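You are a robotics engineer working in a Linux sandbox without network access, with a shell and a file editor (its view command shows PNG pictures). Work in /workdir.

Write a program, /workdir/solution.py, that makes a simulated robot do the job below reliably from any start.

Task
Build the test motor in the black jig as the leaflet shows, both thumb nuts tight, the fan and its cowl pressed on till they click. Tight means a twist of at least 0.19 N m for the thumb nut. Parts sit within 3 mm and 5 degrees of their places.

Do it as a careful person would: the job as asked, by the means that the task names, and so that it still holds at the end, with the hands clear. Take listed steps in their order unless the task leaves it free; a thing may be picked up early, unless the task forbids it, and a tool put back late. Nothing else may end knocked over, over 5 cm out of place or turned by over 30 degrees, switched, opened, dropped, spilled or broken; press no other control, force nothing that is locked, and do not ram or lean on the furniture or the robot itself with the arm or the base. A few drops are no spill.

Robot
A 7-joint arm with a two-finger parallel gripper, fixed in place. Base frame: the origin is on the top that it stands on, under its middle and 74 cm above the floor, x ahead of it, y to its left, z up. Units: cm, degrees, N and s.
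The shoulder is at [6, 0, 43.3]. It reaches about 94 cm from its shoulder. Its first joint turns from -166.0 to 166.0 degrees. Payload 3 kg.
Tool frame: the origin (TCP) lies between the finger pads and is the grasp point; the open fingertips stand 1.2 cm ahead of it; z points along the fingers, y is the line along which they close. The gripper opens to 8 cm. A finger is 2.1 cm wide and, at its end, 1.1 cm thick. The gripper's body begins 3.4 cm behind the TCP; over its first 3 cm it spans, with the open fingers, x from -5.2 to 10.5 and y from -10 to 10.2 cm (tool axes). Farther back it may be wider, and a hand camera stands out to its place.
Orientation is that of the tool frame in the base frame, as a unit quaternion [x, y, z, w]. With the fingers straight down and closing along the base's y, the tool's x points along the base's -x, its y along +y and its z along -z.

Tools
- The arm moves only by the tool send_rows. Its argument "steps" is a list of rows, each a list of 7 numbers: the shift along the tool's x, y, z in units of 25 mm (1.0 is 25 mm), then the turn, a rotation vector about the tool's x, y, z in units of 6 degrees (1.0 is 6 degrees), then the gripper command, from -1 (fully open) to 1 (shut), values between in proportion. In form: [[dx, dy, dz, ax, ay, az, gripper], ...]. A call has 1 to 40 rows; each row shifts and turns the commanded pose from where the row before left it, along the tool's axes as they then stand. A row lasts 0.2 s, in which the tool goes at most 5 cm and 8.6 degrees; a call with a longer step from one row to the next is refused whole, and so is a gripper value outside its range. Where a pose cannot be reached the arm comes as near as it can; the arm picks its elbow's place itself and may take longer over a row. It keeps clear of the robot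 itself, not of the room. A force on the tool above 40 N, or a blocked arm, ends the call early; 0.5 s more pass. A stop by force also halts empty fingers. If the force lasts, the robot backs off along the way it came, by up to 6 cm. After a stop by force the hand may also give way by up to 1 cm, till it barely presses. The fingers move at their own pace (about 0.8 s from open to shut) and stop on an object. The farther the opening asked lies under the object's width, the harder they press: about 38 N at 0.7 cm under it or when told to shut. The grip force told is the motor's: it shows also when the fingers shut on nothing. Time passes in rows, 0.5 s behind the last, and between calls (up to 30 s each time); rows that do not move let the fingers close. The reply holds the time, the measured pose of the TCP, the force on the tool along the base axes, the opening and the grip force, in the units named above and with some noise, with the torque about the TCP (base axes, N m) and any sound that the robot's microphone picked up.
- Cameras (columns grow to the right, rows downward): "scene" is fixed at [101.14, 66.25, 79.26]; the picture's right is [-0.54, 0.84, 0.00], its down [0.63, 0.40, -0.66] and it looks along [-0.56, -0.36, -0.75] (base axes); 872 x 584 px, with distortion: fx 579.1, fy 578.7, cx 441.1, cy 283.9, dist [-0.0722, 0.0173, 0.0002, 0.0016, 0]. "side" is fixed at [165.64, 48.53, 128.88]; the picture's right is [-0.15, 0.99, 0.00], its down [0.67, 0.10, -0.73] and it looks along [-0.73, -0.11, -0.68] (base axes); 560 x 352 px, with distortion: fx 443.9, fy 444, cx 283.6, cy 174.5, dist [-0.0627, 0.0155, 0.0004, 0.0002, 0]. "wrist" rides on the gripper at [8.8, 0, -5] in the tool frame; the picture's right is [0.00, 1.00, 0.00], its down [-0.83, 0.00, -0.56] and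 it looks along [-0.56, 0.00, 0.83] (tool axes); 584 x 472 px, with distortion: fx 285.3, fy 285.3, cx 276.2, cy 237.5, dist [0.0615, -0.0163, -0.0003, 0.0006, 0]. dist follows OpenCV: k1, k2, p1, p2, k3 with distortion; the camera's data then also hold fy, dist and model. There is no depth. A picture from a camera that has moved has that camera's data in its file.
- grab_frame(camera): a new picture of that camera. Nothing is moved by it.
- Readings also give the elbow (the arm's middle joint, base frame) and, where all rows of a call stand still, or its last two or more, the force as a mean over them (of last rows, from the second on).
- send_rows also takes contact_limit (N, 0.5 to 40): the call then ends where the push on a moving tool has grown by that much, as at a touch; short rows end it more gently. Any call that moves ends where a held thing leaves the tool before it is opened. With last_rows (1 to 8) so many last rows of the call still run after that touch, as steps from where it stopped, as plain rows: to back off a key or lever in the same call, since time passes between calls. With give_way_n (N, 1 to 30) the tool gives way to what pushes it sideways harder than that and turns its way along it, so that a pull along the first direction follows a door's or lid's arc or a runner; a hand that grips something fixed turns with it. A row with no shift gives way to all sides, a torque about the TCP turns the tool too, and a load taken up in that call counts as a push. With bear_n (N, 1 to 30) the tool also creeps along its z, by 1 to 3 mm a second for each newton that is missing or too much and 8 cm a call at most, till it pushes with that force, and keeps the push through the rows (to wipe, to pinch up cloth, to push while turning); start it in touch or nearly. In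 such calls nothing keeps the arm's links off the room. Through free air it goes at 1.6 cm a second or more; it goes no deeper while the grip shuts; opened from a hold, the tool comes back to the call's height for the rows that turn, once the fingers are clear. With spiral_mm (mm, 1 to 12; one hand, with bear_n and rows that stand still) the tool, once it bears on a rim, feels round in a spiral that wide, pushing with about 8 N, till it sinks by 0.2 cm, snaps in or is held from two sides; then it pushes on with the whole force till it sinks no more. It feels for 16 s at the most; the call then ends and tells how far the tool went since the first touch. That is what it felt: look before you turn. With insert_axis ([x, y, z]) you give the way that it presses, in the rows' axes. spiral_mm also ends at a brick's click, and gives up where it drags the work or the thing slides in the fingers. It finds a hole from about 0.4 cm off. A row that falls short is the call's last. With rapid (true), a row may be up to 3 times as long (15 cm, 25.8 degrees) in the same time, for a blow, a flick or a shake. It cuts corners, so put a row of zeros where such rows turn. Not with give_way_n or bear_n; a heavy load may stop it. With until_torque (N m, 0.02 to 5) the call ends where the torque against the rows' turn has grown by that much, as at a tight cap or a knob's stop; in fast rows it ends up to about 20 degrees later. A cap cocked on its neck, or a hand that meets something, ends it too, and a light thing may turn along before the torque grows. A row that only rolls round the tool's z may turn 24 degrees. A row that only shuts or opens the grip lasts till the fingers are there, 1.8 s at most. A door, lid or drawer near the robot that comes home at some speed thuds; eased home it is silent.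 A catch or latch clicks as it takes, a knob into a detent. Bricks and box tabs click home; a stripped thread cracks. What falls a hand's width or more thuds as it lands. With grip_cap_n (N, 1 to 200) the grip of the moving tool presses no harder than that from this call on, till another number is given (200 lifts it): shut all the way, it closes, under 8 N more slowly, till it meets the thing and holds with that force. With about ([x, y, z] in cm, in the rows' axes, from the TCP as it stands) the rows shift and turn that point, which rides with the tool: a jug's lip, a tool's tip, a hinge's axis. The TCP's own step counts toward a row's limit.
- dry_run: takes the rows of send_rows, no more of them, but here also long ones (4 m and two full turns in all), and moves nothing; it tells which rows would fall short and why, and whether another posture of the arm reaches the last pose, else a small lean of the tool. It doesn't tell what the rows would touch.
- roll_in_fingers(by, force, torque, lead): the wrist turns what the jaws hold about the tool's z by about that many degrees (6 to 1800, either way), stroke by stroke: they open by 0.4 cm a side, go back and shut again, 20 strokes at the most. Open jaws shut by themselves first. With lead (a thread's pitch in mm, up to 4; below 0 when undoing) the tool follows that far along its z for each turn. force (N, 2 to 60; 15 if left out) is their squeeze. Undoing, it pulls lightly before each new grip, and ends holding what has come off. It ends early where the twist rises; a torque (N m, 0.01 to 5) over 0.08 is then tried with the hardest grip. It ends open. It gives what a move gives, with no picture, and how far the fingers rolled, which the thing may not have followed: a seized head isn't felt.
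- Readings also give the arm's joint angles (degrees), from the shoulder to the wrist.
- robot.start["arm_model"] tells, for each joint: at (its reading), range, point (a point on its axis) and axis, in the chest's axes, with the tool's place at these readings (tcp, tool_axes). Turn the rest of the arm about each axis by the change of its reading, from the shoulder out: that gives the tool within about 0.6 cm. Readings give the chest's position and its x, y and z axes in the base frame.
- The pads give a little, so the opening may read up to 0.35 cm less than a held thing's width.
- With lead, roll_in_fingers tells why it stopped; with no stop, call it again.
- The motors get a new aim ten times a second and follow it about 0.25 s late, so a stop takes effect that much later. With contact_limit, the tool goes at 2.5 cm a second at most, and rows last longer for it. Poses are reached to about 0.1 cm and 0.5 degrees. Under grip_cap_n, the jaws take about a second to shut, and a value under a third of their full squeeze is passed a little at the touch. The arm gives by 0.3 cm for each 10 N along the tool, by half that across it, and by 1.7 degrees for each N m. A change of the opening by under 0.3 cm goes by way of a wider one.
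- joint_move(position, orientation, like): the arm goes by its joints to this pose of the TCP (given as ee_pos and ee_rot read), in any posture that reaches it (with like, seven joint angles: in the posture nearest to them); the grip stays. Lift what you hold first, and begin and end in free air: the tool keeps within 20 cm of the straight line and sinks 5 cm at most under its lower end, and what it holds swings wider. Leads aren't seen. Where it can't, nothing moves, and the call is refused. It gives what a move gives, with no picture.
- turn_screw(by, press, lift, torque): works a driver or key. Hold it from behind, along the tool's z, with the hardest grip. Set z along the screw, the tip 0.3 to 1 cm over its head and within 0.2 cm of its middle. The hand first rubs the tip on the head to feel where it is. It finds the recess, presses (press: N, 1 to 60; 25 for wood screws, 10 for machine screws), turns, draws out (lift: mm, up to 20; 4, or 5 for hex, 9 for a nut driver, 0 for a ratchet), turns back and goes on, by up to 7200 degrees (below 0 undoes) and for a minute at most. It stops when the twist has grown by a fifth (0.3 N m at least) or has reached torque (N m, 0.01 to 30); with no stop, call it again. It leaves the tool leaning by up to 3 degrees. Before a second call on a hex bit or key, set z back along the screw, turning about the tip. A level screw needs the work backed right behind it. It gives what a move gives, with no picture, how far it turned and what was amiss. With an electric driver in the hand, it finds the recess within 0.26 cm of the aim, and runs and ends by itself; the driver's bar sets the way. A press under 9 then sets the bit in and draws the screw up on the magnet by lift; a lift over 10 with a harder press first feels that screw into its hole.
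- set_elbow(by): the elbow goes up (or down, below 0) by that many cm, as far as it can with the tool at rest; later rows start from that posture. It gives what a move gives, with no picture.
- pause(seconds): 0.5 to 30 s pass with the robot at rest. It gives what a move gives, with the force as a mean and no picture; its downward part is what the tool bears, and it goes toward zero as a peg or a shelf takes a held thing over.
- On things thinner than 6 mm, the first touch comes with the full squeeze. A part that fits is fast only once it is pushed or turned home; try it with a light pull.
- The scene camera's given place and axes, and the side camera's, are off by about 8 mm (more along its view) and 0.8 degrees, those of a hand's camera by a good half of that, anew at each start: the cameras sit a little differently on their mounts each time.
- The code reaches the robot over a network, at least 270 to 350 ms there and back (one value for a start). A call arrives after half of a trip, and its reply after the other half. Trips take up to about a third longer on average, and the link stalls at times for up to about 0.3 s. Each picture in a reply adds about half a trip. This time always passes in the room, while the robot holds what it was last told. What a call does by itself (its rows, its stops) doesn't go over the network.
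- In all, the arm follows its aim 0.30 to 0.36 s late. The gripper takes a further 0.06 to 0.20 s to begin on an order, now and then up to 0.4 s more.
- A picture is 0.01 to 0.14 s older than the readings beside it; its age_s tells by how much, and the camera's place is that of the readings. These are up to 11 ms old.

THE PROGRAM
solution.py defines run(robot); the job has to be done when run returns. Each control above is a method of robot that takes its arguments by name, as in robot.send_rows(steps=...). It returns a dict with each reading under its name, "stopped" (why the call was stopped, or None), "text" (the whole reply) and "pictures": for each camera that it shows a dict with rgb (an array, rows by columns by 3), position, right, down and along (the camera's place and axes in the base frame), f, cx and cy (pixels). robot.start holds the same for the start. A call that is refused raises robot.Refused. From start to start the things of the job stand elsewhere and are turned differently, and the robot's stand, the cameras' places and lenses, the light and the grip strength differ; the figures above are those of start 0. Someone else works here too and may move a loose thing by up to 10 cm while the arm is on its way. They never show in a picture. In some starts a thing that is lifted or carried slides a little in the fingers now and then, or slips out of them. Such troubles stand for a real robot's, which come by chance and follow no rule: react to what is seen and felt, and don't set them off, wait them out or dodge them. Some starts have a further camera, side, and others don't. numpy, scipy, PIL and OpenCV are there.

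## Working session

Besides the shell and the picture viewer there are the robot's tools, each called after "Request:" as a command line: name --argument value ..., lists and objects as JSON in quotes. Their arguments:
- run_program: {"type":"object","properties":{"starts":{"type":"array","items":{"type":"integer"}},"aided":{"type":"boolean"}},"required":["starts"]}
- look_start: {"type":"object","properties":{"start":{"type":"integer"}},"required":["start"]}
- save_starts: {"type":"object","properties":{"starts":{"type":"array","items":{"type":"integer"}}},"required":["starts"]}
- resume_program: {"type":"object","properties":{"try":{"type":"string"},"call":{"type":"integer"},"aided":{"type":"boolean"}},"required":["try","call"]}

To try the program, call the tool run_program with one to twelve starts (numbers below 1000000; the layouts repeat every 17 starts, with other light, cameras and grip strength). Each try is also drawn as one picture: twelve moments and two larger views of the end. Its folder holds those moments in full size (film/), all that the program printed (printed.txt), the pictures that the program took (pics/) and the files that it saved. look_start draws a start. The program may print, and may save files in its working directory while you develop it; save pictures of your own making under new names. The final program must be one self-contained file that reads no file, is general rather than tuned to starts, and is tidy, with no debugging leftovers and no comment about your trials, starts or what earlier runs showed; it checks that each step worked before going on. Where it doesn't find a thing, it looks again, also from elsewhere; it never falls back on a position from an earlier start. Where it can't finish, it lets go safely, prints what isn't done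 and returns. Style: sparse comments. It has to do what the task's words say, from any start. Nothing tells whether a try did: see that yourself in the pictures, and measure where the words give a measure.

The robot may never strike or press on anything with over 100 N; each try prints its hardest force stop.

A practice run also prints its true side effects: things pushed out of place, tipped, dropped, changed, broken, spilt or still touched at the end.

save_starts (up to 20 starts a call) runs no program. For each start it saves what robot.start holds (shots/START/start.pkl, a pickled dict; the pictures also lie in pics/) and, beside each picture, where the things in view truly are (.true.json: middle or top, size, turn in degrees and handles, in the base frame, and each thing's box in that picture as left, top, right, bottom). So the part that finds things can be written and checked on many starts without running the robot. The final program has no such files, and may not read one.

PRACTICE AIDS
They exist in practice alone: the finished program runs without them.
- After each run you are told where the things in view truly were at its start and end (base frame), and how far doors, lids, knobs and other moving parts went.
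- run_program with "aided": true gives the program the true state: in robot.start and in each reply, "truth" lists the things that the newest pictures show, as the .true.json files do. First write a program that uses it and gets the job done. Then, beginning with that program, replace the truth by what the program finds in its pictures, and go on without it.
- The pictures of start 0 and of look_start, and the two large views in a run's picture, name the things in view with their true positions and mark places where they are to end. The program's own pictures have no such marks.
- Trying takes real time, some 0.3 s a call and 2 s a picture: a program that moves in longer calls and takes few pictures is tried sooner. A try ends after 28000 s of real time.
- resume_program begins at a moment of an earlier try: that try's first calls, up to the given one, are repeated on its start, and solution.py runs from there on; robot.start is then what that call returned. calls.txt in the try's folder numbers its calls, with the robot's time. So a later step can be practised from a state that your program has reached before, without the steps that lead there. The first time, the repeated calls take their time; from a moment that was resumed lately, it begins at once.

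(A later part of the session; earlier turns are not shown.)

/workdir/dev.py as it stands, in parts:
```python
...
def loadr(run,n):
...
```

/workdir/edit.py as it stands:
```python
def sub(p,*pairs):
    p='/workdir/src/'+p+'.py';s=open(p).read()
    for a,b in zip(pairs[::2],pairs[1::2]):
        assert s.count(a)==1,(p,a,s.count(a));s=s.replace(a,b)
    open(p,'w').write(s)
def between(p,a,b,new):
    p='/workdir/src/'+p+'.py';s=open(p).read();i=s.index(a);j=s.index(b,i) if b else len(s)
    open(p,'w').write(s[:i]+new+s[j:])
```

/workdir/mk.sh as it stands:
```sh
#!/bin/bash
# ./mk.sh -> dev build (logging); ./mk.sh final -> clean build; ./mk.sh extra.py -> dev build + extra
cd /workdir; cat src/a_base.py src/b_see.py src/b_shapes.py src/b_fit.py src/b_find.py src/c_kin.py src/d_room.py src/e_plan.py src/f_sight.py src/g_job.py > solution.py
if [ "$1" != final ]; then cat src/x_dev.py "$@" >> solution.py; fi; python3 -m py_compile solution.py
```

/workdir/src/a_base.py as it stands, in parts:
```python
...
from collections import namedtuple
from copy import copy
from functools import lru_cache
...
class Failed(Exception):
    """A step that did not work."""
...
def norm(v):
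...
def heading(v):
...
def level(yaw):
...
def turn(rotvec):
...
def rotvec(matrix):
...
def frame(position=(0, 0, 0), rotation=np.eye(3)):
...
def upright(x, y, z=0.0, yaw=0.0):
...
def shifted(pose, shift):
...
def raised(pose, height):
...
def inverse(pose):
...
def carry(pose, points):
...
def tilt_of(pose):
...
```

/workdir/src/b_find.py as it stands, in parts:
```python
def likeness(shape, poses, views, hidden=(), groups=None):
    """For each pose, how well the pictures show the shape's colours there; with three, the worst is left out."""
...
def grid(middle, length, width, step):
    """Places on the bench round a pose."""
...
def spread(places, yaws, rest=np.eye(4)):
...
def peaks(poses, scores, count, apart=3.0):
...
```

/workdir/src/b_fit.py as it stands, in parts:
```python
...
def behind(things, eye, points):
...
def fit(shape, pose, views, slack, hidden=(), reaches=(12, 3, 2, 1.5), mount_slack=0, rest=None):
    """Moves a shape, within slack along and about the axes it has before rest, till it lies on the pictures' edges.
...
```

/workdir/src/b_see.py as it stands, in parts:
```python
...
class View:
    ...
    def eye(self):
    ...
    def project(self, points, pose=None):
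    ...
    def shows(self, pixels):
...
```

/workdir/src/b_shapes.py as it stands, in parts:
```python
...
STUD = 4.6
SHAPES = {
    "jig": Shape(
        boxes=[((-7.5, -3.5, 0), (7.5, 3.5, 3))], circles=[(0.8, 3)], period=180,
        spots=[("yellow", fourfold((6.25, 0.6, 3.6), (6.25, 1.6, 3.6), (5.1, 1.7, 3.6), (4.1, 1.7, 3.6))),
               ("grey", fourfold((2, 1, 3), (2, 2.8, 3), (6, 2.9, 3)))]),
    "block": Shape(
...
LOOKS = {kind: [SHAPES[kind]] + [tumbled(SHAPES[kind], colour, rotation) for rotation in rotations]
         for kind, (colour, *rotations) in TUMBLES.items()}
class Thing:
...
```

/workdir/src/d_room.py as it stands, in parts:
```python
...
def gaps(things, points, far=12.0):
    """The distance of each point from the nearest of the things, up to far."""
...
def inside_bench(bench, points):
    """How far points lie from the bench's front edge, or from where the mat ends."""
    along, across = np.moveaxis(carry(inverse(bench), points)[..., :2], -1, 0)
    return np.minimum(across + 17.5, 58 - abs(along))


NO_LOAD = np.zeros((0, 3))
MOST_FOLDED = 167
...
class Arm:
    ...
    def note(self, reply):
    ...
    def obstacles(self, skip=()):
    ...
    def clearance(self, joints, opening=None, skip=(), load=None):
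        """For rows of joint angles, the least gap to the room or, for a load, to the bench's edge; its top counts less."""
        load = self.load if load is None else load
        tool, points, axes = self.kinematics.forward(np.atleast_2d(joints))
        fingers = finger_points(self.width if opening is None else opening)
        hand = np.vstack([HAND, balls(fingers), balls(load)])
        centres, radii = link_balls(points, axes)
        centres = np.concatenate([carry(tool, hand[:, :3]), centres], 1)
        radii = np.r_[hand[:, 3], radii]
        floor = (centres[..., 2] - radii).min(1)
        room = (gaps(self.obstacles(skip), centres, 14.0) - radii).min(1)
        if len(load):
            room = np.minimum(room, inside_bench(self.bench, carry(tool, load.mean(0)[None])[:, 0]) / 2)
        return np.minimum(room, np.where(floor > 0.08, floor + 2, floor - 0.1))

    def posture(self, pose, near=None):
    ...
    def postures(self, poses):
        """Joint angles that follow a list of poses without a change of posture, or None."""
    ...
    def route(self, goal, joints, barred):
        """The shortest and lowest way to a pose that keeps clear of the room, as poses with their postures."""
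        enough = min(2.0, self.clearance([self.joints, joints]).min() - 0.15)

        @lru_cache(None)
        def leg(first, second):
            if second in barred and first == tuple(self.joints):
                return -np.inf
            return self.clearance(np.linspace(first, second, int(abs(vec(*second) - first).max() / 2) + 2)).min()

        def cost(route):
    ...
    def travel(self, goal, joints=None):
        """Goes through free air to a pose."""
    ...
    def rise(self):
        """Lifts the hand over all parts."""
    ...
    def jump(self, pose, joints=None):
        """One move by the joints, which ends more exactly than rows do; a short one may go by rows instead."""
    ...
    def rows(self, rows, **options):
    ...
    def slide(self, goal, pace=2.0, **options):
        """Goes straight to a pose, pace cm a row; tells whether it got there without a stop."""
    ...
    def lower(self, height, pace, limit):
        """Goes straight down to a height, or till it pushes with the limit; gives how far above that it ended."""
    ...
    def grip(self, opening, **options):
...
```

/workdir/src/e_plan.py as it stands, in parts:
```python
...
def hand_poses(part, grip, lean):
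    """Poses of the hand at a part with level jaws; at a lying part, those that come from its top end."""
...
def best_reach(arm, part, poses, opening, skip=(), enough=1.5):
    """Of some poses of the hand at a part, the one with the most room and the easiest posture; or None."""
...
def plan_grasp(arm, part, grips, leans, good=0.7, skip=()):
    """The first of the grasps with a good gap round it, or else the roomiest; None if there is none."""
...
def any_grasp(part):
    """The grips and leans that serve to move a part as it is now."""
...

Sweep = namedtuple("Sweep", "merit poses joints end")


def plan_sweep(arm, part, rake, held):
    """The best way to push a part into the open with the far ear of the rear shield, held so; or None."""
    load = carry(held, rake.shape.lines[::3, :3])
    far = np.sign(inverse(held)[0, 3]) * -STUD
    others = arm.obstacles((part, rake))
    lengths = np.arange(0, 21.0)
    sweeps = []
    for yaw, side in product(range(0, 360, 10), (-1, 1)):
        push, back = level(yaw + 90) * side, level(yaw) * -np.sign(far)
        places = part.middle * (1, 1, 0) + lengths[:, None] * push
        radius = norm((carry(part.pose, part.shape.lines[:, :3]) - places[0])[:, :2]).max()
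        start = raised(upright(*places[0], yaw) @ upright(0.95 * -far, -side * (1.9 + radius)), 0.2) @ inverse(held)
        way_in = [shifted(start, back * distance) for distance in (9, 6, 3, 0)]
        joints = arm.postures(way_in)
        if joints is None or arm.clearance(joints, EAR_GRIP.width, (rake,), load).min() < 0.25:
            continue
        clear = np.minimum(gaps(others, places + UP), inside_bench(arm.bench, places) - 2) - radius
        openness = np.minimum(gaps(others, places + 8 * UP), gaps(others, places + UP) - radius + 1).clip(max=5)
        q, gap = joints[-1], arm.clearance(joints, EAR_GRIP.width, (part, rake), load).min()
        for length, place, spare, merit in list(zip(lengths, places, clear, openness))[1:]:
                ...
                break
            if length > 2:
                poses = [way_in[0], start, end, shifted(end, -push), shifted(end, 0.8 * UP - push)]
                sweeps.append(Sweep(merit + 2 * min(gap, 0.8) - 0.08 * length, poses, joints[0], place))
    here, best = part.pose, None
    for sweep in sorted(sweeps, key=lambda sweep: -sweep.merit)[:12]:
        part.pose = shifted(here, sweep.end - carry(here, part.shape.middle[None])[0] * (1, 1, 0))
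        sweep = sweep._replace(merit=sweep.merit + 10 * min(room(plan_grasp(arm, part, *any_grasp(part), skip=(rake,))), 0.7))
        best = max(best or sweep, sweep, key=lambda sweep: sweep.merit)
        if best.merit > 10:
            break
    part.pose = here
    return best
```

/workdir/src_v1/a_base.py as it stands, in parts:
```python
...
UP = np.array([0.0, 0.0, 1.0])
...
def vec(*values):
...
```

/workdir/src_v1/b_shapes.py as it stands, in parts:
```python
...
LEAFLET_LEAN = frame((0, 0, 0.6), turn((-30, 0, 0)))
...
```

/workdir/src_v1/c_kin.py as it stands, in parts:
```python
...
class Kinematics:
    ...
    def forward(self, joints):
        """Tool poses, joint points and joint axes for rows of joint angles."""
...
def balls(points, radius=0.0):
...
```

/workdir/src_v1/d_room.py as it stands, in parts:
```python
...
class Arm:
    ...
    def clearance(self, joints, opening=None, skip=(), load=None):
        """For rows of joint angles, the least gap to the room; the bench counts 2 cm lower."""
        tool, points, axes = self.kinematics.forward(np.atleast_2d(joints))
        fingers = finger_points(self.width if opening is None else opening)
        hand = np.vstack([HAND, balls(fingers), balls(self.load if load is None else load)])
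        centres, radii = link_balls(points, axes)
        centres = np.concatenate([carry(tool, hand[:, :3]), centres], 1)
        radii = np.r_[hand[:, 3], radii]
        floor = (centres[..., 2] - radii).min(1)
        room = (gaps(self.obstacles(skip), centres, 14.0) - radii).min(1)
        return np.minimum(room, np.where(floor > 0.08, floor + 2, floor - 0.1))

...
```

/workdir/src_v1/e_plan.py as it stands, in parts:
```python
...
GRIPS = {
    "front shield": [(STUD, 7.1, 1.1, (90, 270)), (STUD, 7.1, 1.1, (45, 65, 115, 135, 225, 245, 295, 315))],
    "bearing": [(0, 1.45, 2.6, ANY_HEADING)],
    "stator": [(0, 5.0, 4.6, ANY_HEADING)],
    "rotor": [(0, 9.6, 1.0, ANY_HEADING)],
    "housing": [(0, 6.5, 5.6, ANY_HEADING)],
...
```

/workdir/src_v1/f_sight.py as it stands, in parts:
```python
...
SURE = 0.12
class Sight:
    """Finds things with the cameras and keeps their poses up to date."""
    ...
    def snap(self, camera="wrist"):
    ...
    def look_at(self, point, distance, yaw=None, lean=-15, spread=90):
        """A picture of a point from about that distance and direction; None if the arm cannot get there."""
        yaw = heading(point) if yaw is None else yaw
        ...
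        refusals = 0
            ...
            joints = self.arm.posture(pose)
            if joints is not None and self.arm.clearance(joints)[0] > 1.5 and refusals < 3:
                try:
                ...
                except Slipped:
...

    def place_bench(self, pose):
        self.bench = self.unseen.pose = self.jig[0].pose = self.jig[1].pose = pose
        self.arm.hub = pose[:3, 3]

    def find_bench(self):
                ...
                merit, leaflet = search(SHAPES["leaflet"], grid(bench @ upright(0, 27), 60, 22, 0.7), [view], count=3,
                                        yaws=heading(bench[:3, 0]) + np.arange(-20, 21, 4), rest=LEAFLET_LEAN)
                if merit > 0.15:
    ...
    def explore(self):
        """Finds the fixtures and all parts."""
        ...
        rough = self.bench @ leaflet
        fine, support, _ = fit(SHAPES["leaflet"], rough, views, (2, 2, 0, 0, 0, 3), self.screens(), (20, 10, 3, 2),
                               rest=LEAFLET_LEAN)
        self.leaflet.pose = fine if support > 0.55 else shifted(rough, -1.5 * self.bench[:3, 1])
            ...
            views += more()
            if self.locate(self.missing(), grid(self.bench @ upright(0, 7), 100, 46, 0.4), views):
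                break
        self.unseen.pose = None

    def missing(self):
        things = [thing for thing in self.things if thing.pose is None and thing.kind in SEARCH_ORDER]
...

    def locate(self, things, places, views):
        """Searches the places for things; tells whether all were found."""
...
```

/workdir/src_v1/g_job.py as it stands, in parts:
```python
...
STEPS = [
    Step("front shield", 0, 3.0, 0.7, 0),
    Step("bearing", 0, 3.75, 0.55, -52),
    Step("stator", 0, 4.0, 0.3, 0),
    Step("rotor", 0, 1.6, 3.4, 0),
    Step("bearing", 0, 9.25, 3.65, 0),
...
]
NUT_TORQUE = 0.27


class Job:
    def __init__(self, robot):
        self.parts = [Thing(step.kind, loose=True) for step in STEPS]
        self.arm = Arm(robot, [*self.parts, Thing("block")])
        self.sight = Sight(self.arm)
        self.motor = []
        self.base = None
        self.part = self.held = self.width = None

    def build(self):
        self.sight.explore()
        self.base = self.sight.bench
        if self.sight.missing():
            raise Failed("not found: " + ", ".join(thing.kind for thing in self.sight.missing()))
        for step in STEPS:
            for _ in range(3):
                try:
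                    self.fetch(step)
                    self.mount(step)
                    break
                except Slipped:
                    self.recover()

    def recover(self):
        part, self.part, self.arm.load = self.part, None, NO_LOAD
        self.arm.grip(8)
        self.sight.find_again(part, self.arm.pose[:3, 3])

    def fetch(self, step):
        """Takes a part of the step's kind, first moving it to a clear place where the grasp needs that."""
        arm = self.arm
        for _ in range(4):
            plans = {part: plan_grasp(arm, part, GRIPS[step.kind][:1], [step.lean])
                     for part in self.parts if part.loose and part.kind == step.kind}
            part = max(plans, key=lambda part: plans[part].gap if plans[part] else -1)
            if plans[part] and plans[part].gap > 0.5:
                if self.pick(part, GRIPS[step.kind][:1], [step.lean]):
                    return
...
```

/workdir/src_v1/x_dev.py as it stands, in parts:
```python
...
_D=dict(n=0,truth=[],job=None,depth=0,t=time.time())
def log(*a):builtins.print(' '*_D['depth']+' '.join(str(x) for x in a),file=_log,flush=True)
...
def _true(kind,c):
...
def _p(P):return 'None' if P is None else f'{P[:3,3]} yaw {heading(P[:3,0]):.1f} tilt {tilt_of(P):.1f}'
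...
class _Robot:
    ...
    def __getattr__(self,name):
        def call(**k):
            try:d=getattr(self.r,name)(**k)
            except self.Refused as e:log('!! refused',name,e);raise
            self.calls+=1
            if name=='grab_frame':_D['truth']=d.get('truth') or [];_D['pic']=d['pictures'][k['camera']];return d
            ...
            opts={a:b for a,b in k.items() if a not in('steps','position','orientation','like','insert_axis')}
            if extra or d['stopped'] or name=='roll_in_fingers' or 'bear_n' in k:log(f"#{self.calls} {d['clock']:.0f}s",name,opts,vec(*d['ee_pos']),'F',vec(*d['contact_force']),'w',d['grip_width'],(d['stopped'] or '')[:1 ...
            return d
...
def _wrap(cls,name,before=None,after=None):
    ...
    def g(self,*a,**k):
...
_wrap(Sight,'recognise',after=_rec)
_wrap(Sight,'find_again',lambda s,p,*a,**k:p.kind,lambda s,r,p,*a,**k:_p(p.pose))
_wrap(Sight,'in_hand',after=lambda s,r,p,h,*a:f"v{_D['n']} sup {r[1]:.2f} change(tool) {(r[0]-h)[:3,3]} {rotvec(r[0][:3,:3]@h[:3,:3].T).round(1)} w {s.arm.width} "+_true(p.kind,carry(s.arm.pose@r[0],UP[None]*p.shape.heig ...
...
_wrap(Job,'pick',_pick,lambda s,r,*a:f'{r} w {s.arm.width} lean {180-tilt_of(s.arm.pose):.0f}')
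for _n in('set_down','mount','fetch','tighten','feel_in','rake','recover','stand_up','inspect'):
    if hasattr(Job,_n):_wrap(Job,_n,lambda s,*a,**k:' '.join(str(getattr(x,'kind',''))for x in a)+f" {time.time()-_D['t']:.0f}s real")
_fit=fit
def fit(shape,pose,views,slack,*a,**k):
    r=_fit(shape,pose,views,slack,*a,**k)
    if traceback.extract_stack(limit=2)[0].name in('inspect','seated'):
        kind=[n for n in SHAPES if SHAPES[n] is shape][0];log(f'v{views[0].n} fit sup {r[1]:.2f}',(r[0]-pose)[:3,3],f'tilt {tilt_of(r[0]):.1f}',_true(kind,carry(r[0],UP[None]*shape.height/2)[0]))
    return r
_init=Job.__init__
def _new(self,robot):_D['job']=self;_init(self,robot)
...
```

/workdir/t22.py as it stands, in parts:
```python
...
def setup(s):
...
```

View /workdir/v/a.png

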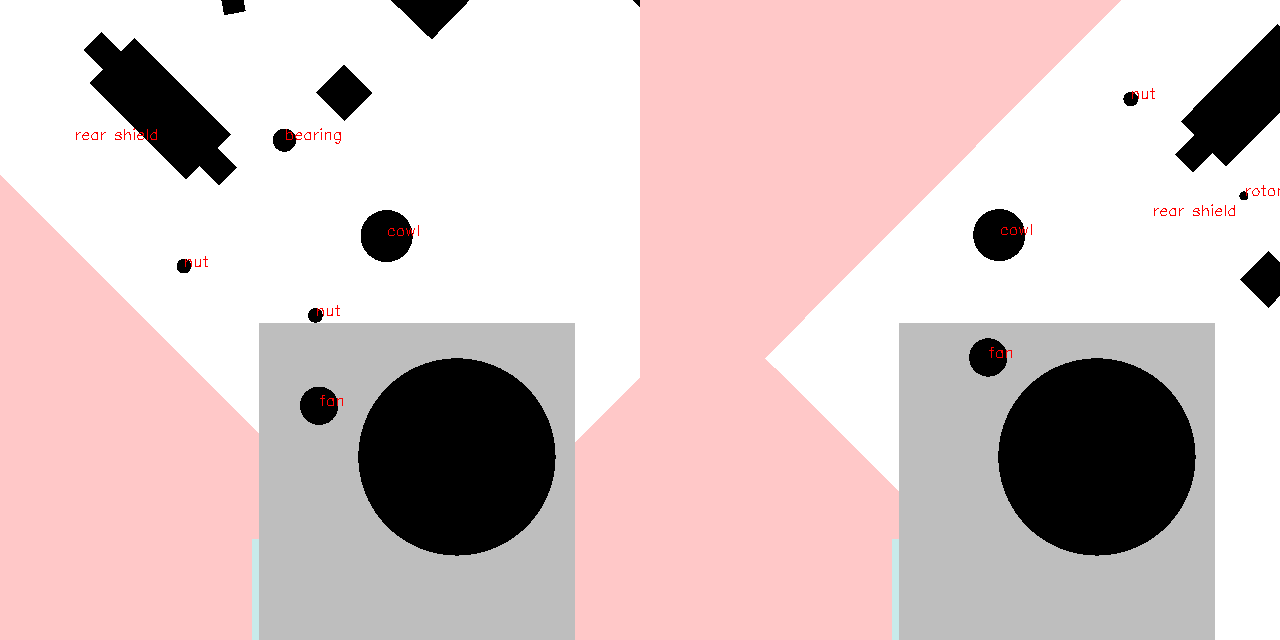

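```bash
cd /workdir && python3 - <<'E'
from edit import *
sub('d_room','''        """For rows of joint angles, the least gap to the room or, for a load, to the bench's edge; its top counts less."""
        load = self.load if load is None else load
''','''        """For rows of joint angles, the least gap to the room; the bench counts 2 cm lower."""
''','balls(load)])','balls(self.load if load is None else load)])',
'''        if len(load):
            room = np.minimum(room, inside_bench(self.bench, carry(tool, load.mean(0)[None])[:, 0]) / 2)
''','',
'58 - abs(along))','60 - abs(along))',
'''"""The shortest and lowest way to a pose that keeps clear of the room, as poses with their postures."""
''','''"""The shortest and lowest way to a pose that keeps clear of the room, and a load over the bench."""
        inside = min(5, *inside_bench(self.bench, vec(self.pose[:3, 3], goal[:3, 3]))) - 1 if len(self.load) else -np.inf
''',
'''            return self.clearance(np.linspace(first, second, int(abs(vec(*second) - first).max() / 2) + 2)).min()
''','''            sweep = np.linspace(first, second, int(abs(vec(*second) - first).max() / 2) + 2)
            strays = inside_bench(self.bench, self.kinematics.forward(sweep)[0][:, :3, 3]).min() < inside
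            return min(self.clearance(sweep).min(), 0.5 if strays else np.inf)
''')
sub('e_plan','''        best = max(best or sweep, sweep, key=lambda sweep: sweep.merit)
        if best.merit > 10:
            break
    part.pose = here
    return best
''','''        best = max(best or sweep, sweep, key=lambda sweep: sweep.merit)
        if best.merit > FREEING:
            break
    part.pose = here
    return best


@contextmanager
def without(things):
    """Plans as if some things were gone."""
    poses = [thing.pose for thing in things]
    for thing in things:
        thing.pose = None
    try:
        yield
    finally:
        for thing, pose in zip(things, poses):
            thing.pose = pose
''','Sweep = namedtuple("Sweep", "merit poses joints end")\n','Sweep = namedtuple("Sweep", "merit poses joints end")\nFREEING = 10\n',
'    far = np.sign(inverse(held)[0, 3]) * -STUD\n','    gripped_end = np.sign(inverse(held)[0, 3])\n',
'level(yaw) * -np.sign(far)','level(yaw) * gripped_end','upright(0.95 * -far,','upright(4.4 * gripped_end,')
sub('a_base','from copy import','from contextlib import contextmanager\nfrom copy import')

# ---- sight
sub('f_sight','        self.arm.hub = pose[:3, 3]\n','',
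'self.bench = self.unseen.pose = self.jig[0].pose','self.bench = self.arm.bench = self.unseen.pose = self.jig[0].pose',
'np.arange(-20, 21, 4), rest=LEAFLET_LEAN)','np.arange(-20, 21, 4))',
''', (20, 10, 3, 2),
                               rest=LEAFLET_LEAN)''',', (20, 10, 3, 2))',
'grid(self.bench @ upright(0, 7), 100, 46, 0.4), views):\n                break\n        self.unseen.pose = None\n\n    def missing','self.mat(), views):\n                break\n        self.unseen.pose = None\n\n    def mat(self):\n        return grid(self.bench @ upright(0, 7), 108, 48, 0.4)\n\n    def missing',
'''            if joints is not None and self.arm.clearance(joints)[0] > 1.5 and refusals < 3:''',
'''            if joints is not None and joints[3] < MOST_FOLDED and self.arm.clearance(joints)[0] > 1.5 and refusals < 3:''')
between('f_sight','    def locate(',None,'''    def locate(self, things, places, views, tumbled=False):
        """Searches the places for things, standing or, if asked, lying; tells whether all were found."""
        for thing in things:
            screens = self.screens(thing)
            free = places[gaps(screens, places + UP * 0.7, 3.0) > 0.6]
            free = free[gaps([other for other in screens if other.kind == "rotor"], free + 5 * UP, 3.0) > 0.6]
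            merit, pose, look = max(((*search(look, free, views, screens), look)
                                     for look in (LOOKS[thing.kind] if tumbled else [SHAPES[thing.kind]])),
                                    key=lambda found: found[0])
            thing.pose, thing.shape = pose if merit > SURE else None, look
        return all(thing.pose is not None for thing in things)

    def recognise(self, part, view):
        """How well a view shows a part near its last pose, and the pose that it shows."""
        screens = self.screens(part)
        pose, support, _ = fit(part.shape, part.pose, [view], (0.6, 0.6, 0, 0, 0, 6 * bool(part.shape.period)), screens,
                               (16, 3, 2, 1.5))
        return support * likeness(part.shape, pose[None], [view], screens)[0], pose

    def in_view(self, part, view):
        points = carry(part.pose, part.shape.spots[0][1])
        return view.shows(view.project(points)).mean() > 0.8 and behind(self.screens(part), view.eye, points).mean() < 0.3

    def review(self, view, target):
        """Checks the loose parts in a view and finds those that were moved; tells whether all had stayed."""
        doubted = []
        for part in self.screens() if view else ():
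            if part.loose and norm(part.middle - view.eye) < 42 and self.in_view(part, view):
                merit, pose = self.recognise(part, view)
                if merit < 0.5 * SURE:
                    doubted.append((part, part.middle))
                elif part is target:
                    part.pose = pose
        for part, middle in doubted:
            self.find_again(part, [middle])
        return all(norm(part.middle - middle) < 0.5 for part, middle in doubted)

    def find_again(self, part, trail, more_places=NO_LOAD):
        """Looks for a part from two sides along a trail, then all over the bench, and lastly from near by."""
        part.pose, self.unseen.pose = None, self.bench
        try:
            self.arm.rise()
            views, places = [], np.vstack([self.mat(), more_places])
            spots = np.linspace(trail[0], trail[-1], int(norm(trail[-1] - trail[0]) / 18) + 1) * (1, 1, 0)
            near = places[norm(places[:, None, :2] - spots[:, :2]).min(1) < 16]
            for spot in spots:
                views += self.look_round(spot, 34)
            if not self.locate([part], near, views, True):
                for more in (self.survey, self.under_stand):
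                    views += more()
                    if self.locate([part], places, views, True):
                        break
        finally:
            self.unseen.pose = None
        if part.pose is None:
            raise Failed(f"the {part.kind} was not found")
        if not part.standing:
            near = places[norm(places[:, :2] - part.middle[:2]) < 7]
            if not self.locate([part], near, self.look_round(part.middle, 22), True):
                raise Failed(f"the {part.kind} did not stay where it was seen")

    def look_round(self, point, distance):
        views = [self.look_at(point, distance, heading(point) + turned, -15) for turned in (-50, 50)]
        return [view for view in views if view]

    def in_hand(self, part, held):
        """The part's pose in the fingers, which let it slide and swing between them only, and the fit's support."""
        view = self.snap()
        spin = 4 * (part.kind == "front shield")
        pose, support, _ = fit(part.shape, view.hand @ held, [view], (0.5, 0.03, 0.7, 0.3, 6, spin), (), (24, 10, 4, 3, 2),
                               rest=held)
        seen = inverse(view.hand) @ pose
        ray, shift = self.mount[:3, 3] / norm(self.mount[:3, 3]), (seen @ inverse(held))[:3, 3]
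        if norm(np.cross(ray, shift)) < 0.15:
            seen = shifted(seen, -ray * (ray @ shift))
        return seen, support

    def in_seat(self, part):
        """Where a part that was just put in shows, judged again from the sides if it seems off; None if it does not show."""
        views, spin = [self.snap()], 3 * bool(part.shape.period)
        for again in (True, False):
            pose, support, _ = fit(part.shape, part.pose, views, (0.4, 0.4, 0.4, 4, 4, spin), self.screens(part), (16, 4, 3, 2))
            if not again or support > 0.35 and in_place(pose, part):
                return pose if support > 0.3 else None
            views += self.look_round(part.middle, 20)


def in_place(pose, part):
    return norm(carry(pose, part.shape.middle[None])[0] - part.middle) < 0.45 and tilt_of(pose) < 5
''')

between('g_job','NUT_TORQUE',None,'''NUT_TORQUE = 0.27
NUT_THREAD = 0.6
RAKE_LEANS = -52, -42, 30, 15


class Job:
    def __init__(self, robot):
        self.parts = [Thing(step.kind, loose=True) for step in STEPS]
        self.arm = Arm(robot, [*self.parts, Thing("block")])
        self.sight = Sight(self.arm)
        self.motor = []
        self.base = self.shaft = None
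        self.part = self.held = self.width = self.seat = None

    def build(self):
        self.sight.explore()
        self.base = self.sight.bench
        for step in STEPS[len(self.motor):]:
            if step.kind in ("front shield", "rear shield"):
                self.persist(self.prepare)
            self.persist(self.add, step)

    def persist(self, action, *arguments):
        for tries_left in range(6, -1, -1):
            try:
                self.tidy()
                return action(*arguments)
            except Failed as trouble:
                if not tries_left:
                    raise
                print(f"Trying again: {trouble}.")

    def tidy(self):
        """After a mishap, puts down what is held, or finds what was lost."""
        arm, part = self.arm, self.part
        if part and arm.width < 0.3:
            trail, self.part, arm.load = arm.trail, None, NO_LOAD
            arm.grip(8)
            self.sight.find_again(part, trail, self.ledges(part))
        elif part:
            self.set_down(GRIPS[part.kind][0], 0)
        for part in self.parts:
            if part.pose is None:
                self.sight.find_again(part, [self.base[:3, 3]], self.ledges(part))

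    def ledges(self, part):
        """Places over the bench where a part may have been caught."""
        seats = [raised(self.base @ upright(step.x, 0, step.z), height)[:3, 3] for step in STEPS if step.kind == part.kind
                 for height in np.arange(0, step.entry + 0.5, 0.3)]
        return np.vstack([seats, grid(raised(self.base, 3), 14, 6, 0.4), grid(raised(self.base, 4), 10, 5, 0.4)])

    def prepare(self):
        """Brings out the parts that the hand could not get at when their turn comes."""
        motor = Thing("motor")
        self.arm.things.append(motor)
        try:
            for index, part in enumerate(self.parts):
                while part.loose:
                    motor.pose = self.base if index > 2 else None
                    reach = plan_grasp(self.arm, part, *any_grasp(part), good=0.4, skip=self.parts[:index])
                    motor.pose = None
                    if room(reach) > 0.4 or self.bring_out(part, GRIPS[part.kind][0], 0):
                        break
        finally:
            self.arm.things.remove(motor)

    def add(self, step):
        self.fetch(step.kind, GRIPS[step.kind][0], step.lean)
        self.mount(step)

    def fetch(self, kind, grip, lean):
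        """Takes a part with a grip and a lean, first moving it to a clear place where they need that."""
        parts = [part for part in self.parts if part.loose and part.kind == kind]
        for _ in range(8):
            rooms = [room(plan_grasp(self.arm, part, [grip], [lean])) * part.standing for part in parts]
            if max(rooms) <= 0.5:
                self.bring_out(max(parts, key=lambda part: room(plan_grasp(self.arm, part, *any_grasp(part)))), grip, lean)
            elif self.pick(parts[np.argmax(rooms)], [grip], [lean]):
                return
        raise Failed(f"the {kind} could not be taken")

    def bring_out(self, part, grip, lean):
        """One move towards having a part stand in a clear place; tells whether it does now."""
        def graspable():
            return room(plan_grasp(self.arm, part, *any_grasp(part))) > 0.25

        if graspable():
            if self.pick(part, *any_grasp(part)):
                self.set_down(grip, lean)
                return part.standing
            return False
        others = sorted((other for other in self.parts if other.loose and other is not part and other.pose is not None),
                        key=lambda other: norm(other.middle - part.middle))
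        for plan, count in product((graspable, lambda: self.rake_lean(part)), range(5)):
            with without([other for other in others[:count] if plan is graspable or other.kind != "rear shield"]):
                found = plan()
            if found and count:
                self.bring_out(others[count - 1], GRIPS[others[count - 1].kind][0], 0)
            elif found:
                self.rake(part, found)
            if found:
                return False
        raise Failed(f"the hand cannot get at the {part.kind}")

    def rake_lean(self, part):
        """The lean to hold the rear shield with, so that it can push a part into the open; or None."""
        rake = next(other for other in self.parts if other.kind == "rear shield")
        model = Thing(rake.kind, np.eye(4))
        for lean in RAKE_LEANS if rake.loose and rake is not part else ():
            sweep = plan_sweep(self.arm, part, rake, inverse(hand_poses(model, EAR_GRIP, lean)[0]))
            if sweep and sweep.merit > FREEING:
                return lean
        return None

    def rake(self, part, lean):
        """Pushes a part out from under the stand with the rear shield."""
        arm, sight = self.arm, self.sight
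        if not sight.review(sight.look_at(part.middle, 30, heading(-part.middle), 25), part):
            return
        self.fetch("rear shield", EAR_GRIP, lean)
        self.check_hold()
        sweep = plan_sweep(arm, part, self.part, self.held)
        if not sweep:
            raise Failed(f"the {part.kind} cannot be pushed out")
        start = part.middle
        arm.travel(raised(sweep.poses[0], 0.8), sweep.joints)
        arm.jump(sweep.poses[0])
        for index, pose in enumerate(sweep.poses[1:]):
            if not arm.slide(pose, 0.6, contact_limit=7) and not index:
                arm.slide(sweep.poses[0])
                raise Failed("the rear shield met something under the stand")
        part.pose = shifted(part.pose, sweep.end - start * (1, 1, 0))
        self.set_down(GRIPS["rear shield"][0], 0)
        sight.find_again(part, [sweep.end])

    def pick(self, part, grips, leans):
        """Grips and lifts a part; tells whether that worked."""
        arm, sight = self.arm, self.sight
        if not sight.review(sight.look_at(part.middle, 28), part):
            return False
        reach = plan_grasp(arm, part, grips, leans)
        if not reach:
            return False
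        arm.grip(reach.opening)
        arm.travel(reach.above, reach.joints[-1])
        if not sight.review(sight.snap(), part):
            return False
        pose = part.pose @ inverse(reach.held)
        arm.travel(shifted(pose, reach.way), reach.joints[-1])
        if arm.slide(pose, 0.5, contact_limit=5):
            arm.grip(0)
        if arm.opening or abs(arm.width + 0.12 - reach.width) > 0.3:
            arm.grip(reach.opening)
            arm.slide(shifted(pose, reach.way))
            sight.find_again(part, [part.middle])
            return False
        held, part.shape = reach.held, SHAPES[part.kind]
        if not part.shape.period:
            held = held @ upright(0, 0, 0, heading(held[1, :3]) - 90)
        self.part, self.width, part.pose = part, reach.width, None
        self.hold(held)
        arm.slide(raised(pose, 0.4), 0.4)
        arm.slide(shifted(arm.pose, reach.way), 1.0)
        return True

    def hold(self, held):
        self.held = held
        self.arm.load = carry(held, self.part.shape.lines[::3, :3])

    def check_hold(self):
        """Measures how the part lies in the fingers; tells whether that is about as it was."""
        held, support = self.sight.in_hand(self.part, self.held)
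        change = held @ inverse(self.held)
        if support > 0.2:
            self.hold(held)
        return support > 0.2 and norm(change[:3, 3]) < 0.5 and norm(rotvec(change[:3, :3])) < 6

    def plan_release(self, pose, skip=(), spare=1.0, yaws=None):
        """The roomiest way to hold the part at a pose, with the turns that its shape allows."""
        part = self.part
        part.pose = pose
        poses = [pose @ upright(0, 0, 0, yaw) @ inverse(self.held) for yaw in yaws or range(0, 360, part.shape.period or 10)]
        reach = best_reach(self.arm, part, poses, min(self.width + spare, 8), skip)
        part.pose = None
        return reach

    def let_go(self, reach):
        arm, part = self.arm, self.part
        part.pose, arm.load, self.part = arm.pose @ self.held, NO_LOAD, None
        arm.grip(reach.opening)
        arm.slide(shifted(arm.pose, reach.way), 1.0)

    def clear_places(self):
        bench, things = self.sight.bench, self.arm.obstacles()
        places = grid(bench @ upright(0, 5), 76, 22, 2.0)
        space = np.minimum(gaps(things, places + UP, 13.0), gaps(things, places + 6.5 * UP, 13.0))
        space = np.minimum(space, gaps([Thing("motor", bench)], places + 6.5 * UP, 15.0) - 2)
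        merit = space - 0.05 * norm(places - self.arm.pose[:3, 3]) - 0.3 * np.maximum(abs(norm(places) - 55) - 14, 0)
        return peaks(spread(places, [heading(bench[:3, 0])]), merit + 10, 6, 6.0)

    def plan_set_down(self, grip, lean):
        """A place for the held part, as nearly upright as the hand can turn it, where it can be taken again."""
        part, places = self.part, self.clear_places()
        jaws, fingers = self.held[1, :3], self.held[2, :3]
        steepness = np.degrees(np.arccos(-fingers[2]))
        for tilt in sorted({max(steepness - most, 0) for most in (68, 58, 52, 42, 32)}):
            rest = max((frame(rotation=turn(jaws * angle)) for angle in (tilt, -tilt)), key=lambda rest: -rest[2, :3] @ fingers)
            rest = raised(rest, -carry(rest, part.shape.lines[:, :3])[:, 2].min() * (tilt > 0))
            best, best_gap = None, 0.3
            for place, yaw in product(places, range(0, 360 if tilt else part.shape.period or 1, 45)):
                reach = self.plan_release(place @ upright(0, 0, 0, yaw) @ rest, (), 1.5, [0] if tilt else None)
                if room(reach) > best_gap:
                    part.pose = place @ upright(0, 0, 0, yaw)
                    gap = min(reach.gap, max(room(plan_grasp(self.arm, part, [grip], [lean])), 0.35))
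                    part.pose = None
                    if gap > best_gap:
                        best, best_gap = reach, gap
                if best_gap > 1.2:
                    break
            if best:
                return best
        raise Failed(f"there is no clear place for the {part.kind}")

    def set_down(self, grip, lean):
        arm, part = self.arm, self.part
        self.check_hold()
        reach = self.plan_set_down(grip, lean)
        planned = reach.pose @ self.held
        arm.travel(raised(reach.pose, 2))
        self.check_hold()
        goal = planned @ inverse(self.held)
        arm.jump(raised(goal, 2))
        arm.lower(goal[2, 3] - 0.8, 0.15, 3)
        self.let_go(reach)
        part.pose = planned
        if tilt_of(planned) > 1:
            self.sight.find_again(part, [part.middle])

    def mount(self, step):
        arm, part = self.arm, self.part
        seat = self.base @ upright(step.x, 0, step.z)
        if step.lean:
            reach = self.plan_release(seat, self.motor[:1], 0.7, (90, 270))
        else:
            reach = self.plan_release(seat, (), 1.2)
        if not reach:
            raise Failed(f"there is no room for the hand with the {part.kind}")
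        seat = reach.pose @ self.held
        top = max([3.7] + [other.pose[2, 3] + other.shape.height for other in self.motor])
        lift = top + 1.2 - step.z
        for attempt in range(3):
            arm.travel(raised(seat @ inverse(self.held), lift))
            if not self.check_hold():
                raise Failed(f"the {part.kind} slid in the fingers")
            goal = seat @ inverse(self.held)
            arm.jump(raised(goal, lift))
            if self.insert(step, goal):
                break
            arm.slide(raised(arm.pose, goal[2, 3] + lift - arm.pose[2, 3]), 0.5)
        else:
            raise Failed(f"the {part.kind} did not go in")
        if step.kind == "nut":
            self.tighten(goal)
        reach.way = UP * (max(top, step.z + part.shape.height) + 3.2 - goal[2, 3])
        self.let_go(reach)
        part.pose = seat
        self.inspect(part, step)
        part.loose = False
        self.motor.append(part)

    def insert(self, step, goal):
        """Lowers the held part into its seat; tells whether it got there."""
        arm, depth = self.arm, goal[2, 3]
        snaps = step.kind in ("fan", "cowl")
        allowed = 0.27 + {"nut": NUT_THREAD, "fan": 0.5, "cowl": 0.1}.get(step.kind, 0.2 * bool(step.lean))
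        arm.clicked = False
        if arm.slide(raised(goal, step.entry + 0.5), 0.5, contact_limit=5):
            arm.jump(raised(goal, step.entry + 0.5))
        for feel in (False, False, True, False, True):
            if feel:
                arm.rows([[0] * 6] * 3, bear_n=8, spiral_mm=4, insert_axis=(-UP @ arm.pose[:3, :3]).tolist())
                arm.pose = frame(arm.measured[:3, 3], arm.pose[:3, :3])
                height = arm.measured[2, 3] - depth
            else:
                height = arm.lower(depth - 0.5, 0.25, 4) - 0.5
            if height < allowed:
                break
        else:
            return False
        if snaps:
            height = arm.lower(depth - 1.0, 0.15, 22) - 1.0
            return arm.clicked and height < 0.3
        return True

    def tighten(self, goal):
        arm = self.arm
        for _ in range(7):
            arm.load = NO_LOAD
            arm.note(arm.robot.roll_in_fingers(by=1800, lead=1, torque=NUT_TORQUE, force=15))
            arm.pose = arm.measured
            if "twist" in (arm.reply["stopped"] or ""):
                break
        arm.grip(0)
        arm.rows([[0, 0, 0, 0, 0, 0.1]] * 30, until_torque=0.24)
        arm.pose = arm.measured

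    def inspect(self, part, step):
        arm, sight = self.arm, self.sight
        arm.grip(8)
        arm.jump(arm.pose)
        pose = sight.in_seat(part)
        if pose is None or not in_place(pose, part):
            part.pose = pose
            raise Failed(f"the {part.kind} does not sit in its place")
        if step.kind == "front shield":
            views = [sight.look_at(part.middle, 19, heading(self.base[:3, 0]) + turned, -25) for turned in (-60, 60)]
            part.pose, _, _ = fit(part.shape, part.pose, list(filter(None, views)), (0.3, 0.3, 0, 0, 0, 3),
                                  sight.screens(part), (16, 4, 3, 2))
            self.base = raised(part.pose, -step.z)

    def withdraw(self):
        """Puts down what is still held and takes the hand away."""
        for action in (self.tidy if self.part else self.arm.rise, self.arm.rise):
            try:
                action()
            except Failed as trouble:
                print(f"While withdrawing: {trouble}.")


def run(robot):
    job = Job(robot)
    try:
        job.build()
    except Failed as trouble:
        print(f"Not done: {', '.join(step.kind for step in STEPS[len(job.motor):])} ({trouble}).")
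    job.withdraw()
''')

sub('x_dev',"            except self.Refused as e:log('!! refused',name,e);raise\n",
"""            except self.Refused as e:log('!! refused',name,e,_D['job'].arm.joints.round(),vec(*k.get('like',[])).round(),k.get('position'));raise
            if name=='joint_move' and d['joint angles'][3]>164:log('folded',vec(*d['joint angles']).round())
""",
"or 'bear_n' in k:log(f\"#{self.calls} {d['clock']:.0f}s\",name,opts,vec(*d['ee_pos']),'F',vec(*d['contact_force']),'w',d['grip_width'],(d['stopped'] or '')[:110],*extra)",
"or 'bear_n' in k or 'until_torque' in k:log(f\"#{self.calls} {d['clock']:.0f}s\",name,*opts.values(),vec(*d['ee_pos']),'F',vec(*d['contact_force']),*(['T',d['torque']] if 'torque' in str(k) else []),'w',d['grip_width'],re.sub('the force on the tool changed by.*|; the commanded.*','',d['stopped'] or '')[:110],*extra)",
"('set_down','mount','fetch','tighten','feel_in','rake','recover','stand_up','inspect')","('set_down','mount','fetch','tighten','rake','bring_out','prepare','inspect')",
"str(getattr(x,'kind',''))","str(getattr(x,'kind',x if type(x) in(str,int) else ''))",
"in('inspect','seated')","in('inspect','in_seat')",
"_init=Job.__init__","""_wrap(Job,'insert',after=lambda s,r,st,g:f'{r} height {s.arm.measured[2,3]-g[2,3]:.2f} off {s.arm.measured[:2,3]-g[:2,3]}')
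def print(*a):log('PRINT',*a)
_search=search
def search(shape,*a,**k):
    r=_search(shape,*a,**k)
    if 'find_again' in[f.name for f in traceback.extract_stack(limit=6)]:log(f'search v{_D["n"]} merit {r[0]:.2f}',_p(r[1]))
    return r
_add=Job.persist
def _persist(self,action,*a):
    pickle.dump(dict(things=[(t.kind,t.pose,t.loose,t.shape.rest) for t in self.arm.things],motor=[self.parts.index(p) for p in self.motor],mount=self.sight.mount,bench=self.sight.bench,base=self.base,pose=self.arm.pose,opening=self.arm.opening,model={k:v for k,v in self.arm.robot.start.items() if k in('arm_model','chest position')}),open(f'state{_D["robot"].calls}.pkl','wb'))
    if a and a[0].kind==_D.get('stop'):raise Failed('stopped for development')
    return _add(self,action,*a)
Job.persist=_persist
_init=Job.__init__""",
"lambda s,r,p,*a,**k:_p(p.pose))","lambda s,r,p,*a,**k:_p(p.pose)+' '+_true(p.kind,p.middle))")
E
cat > t26.py <<'E'
from t22 import *
import sys
def job(s):
    arm,parts,B=setup(s);j=Job.__new__(Job);j.arm=arm;j.parts=parts;j.base=B;j.motor=[];j.part=None
    class S:bench=B
    j.sight=S
    return j
if __name__=='__main__':
  for s in map(int,sys.argv[1:]):
    j=job(s);t0=time.time();out=[]
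    def pick(part,grips,leans):
        r=plan_grasp(j.arm,part,grips,leans);out.append(f'pick {part.kind} {180-tilt_of(r.pose):.0f} {r.gap:.1f}')
        j.part,j.width,part.pose=part,r.width,None;j.hold(r.held);j.arm.pose=r.above;j.arm.joints=r.joints[-1];j.arm.width=r.width;return True
    def set_down(g,l):
        r=j.plan_set_down(g,l);n=len(j.arm.route(raised(r.pose,2),j.arm.posture(raised(r.pose,2)),[]));j.part.pose=r.pose@j.held;j.arm.load=NO_LOAD;out.append(f'down {j.part.pose[:2,3].round()} {r.gap:.1f} legs {n}')
    def rake(part,lean):
        j.fetch('rear shield',EAR_GRIP,lean);w=plan_sweep(j.arm,part,j.part,j.held);out.append(f'RAKE {part.kind} {lean} {w.merit:.1f} {w.poses[1][:2,3].round()}->{w.end[:2].round()} legs {len(j.arm.route(raised(w.poses[0],.8),w.joints,[]))}')
        j.arm.pose=w.poses[-1];j.arm.joints=j.arm.posture(j.arm.pose,w.joints)
        part.pose=upright(*w.end);set_down(GRIPS['rear shield'][0],0)
    j.pick,j.set_down,j.rake=pick,set_down,rake
    try:j.prepare()
    except Failed as e:out.append(f'FAILED {e}')
    print(s,' | '.join(out),'%.0fs'%(time.time()-t0),flush=True)
E
(python3 t26.py 0 1 2 3 4 5 6 7 8 > v/o1.txt 2>&1 &  python3 t26.py 9 10 11 12 13 14 15 16 > v/o2.txt 2>&1; wait); cat v/o1.txt v/o2.txt
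```

```text
0 pick rear shield 15 2.2 | down [68. 51.] 2.2 legs 2 | pick rear shield 52 2.2 | RAKE bearing -52 12.1 [21. -4.]->[20. 12.] legs 2 | down [31. 14.] 2.2 legs 3 | pick bearing 15 1.0 | down [48. 51.] 1.8 legs 2 30s
1  3s
2  3s
3  3s
4  3s
<string>:225: RuntimeWarning: invalid value encountered in arccos
5 pick nut 0 2.6 | FAILED there is no clear place for the nut 148s
6  2s
7  3s
8 pick rear shield 0 0.7 | down [68. 10.] 2.2 legs 2 | pick rear shield 0 2.4 | down [62. 12.] 1.4 legs 2 | pick rear shield 52 2.2 | RAKE nut -52 12.1 [16. 20.]->[20.  5.] legs 2 | down [62. 12.] 2.2 legs 3 21s
9  3s
10  3s
11 pick cowl 15 1.6 | down [ 35. -35.] 1.8 legs 2 | pick rear shield 15 0.8 | down [27.  4.] 2.0 legs 1 | pick rear shield 52 2.2 | RAKE fan -52 12.4 [20.  8.]->[11. 27.] legs 1 | down [ 47. -32.] 0.7 legs 2 47s
12 pick rear shield 0 1.0 | down [26. 32.] 2.4 legs 1 | pick rear shield 52 2.2 | RAKE fan -52 12.7 [ 7. 28.]->[20. 16.] legs 1 | down [26. 32.] 2.2 legs 2 23s
13  3s
14 pick rear shield 52 2.0 | RAKE fan -52 13.0 [10. 27.]->[20. 16.] legs 1 | down [12. 32.] 1.6 legs 1 24s
15  4s
16  2s
```

```bash
cd /workdir && python3 - <<'E'
from edit import *
sub('g_job','steepness = np.degrees(np.arccos(-fingers[2]))','steepness = 180 - tilt_of(self.held)')
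E
python3 t26.py 5
echo "_D['stop']='stator'" > stop.py; ./mk.sh stop.py
```

```text
5 pick nut 0 2.6 | down [47. 49.] 2.8 legs 3 | pick nut 42 0.6 | down [23. 23.] 1.8 legs 2 | pick rear shield 0 1.0 | down [42. 45.] 1.4 legs 2 | pick rear shield 52 2.2 | RAKE fan -52 11.4 [ 2. 24.]->[20. 15.] legs 2 | down [34.  6.] 2.2 legs 2 222s
```

```bash
cd /workdir && (nohup sh -c 'for i in $(seq 1 400); do free -m | sed -n 2p; ps -eo rss,pcpu,args --sort=-rss | head -4 | cut -c1-90; sleep 20; done' > v/mem.txt 2>&1 &)
```

```text
(no output)
```

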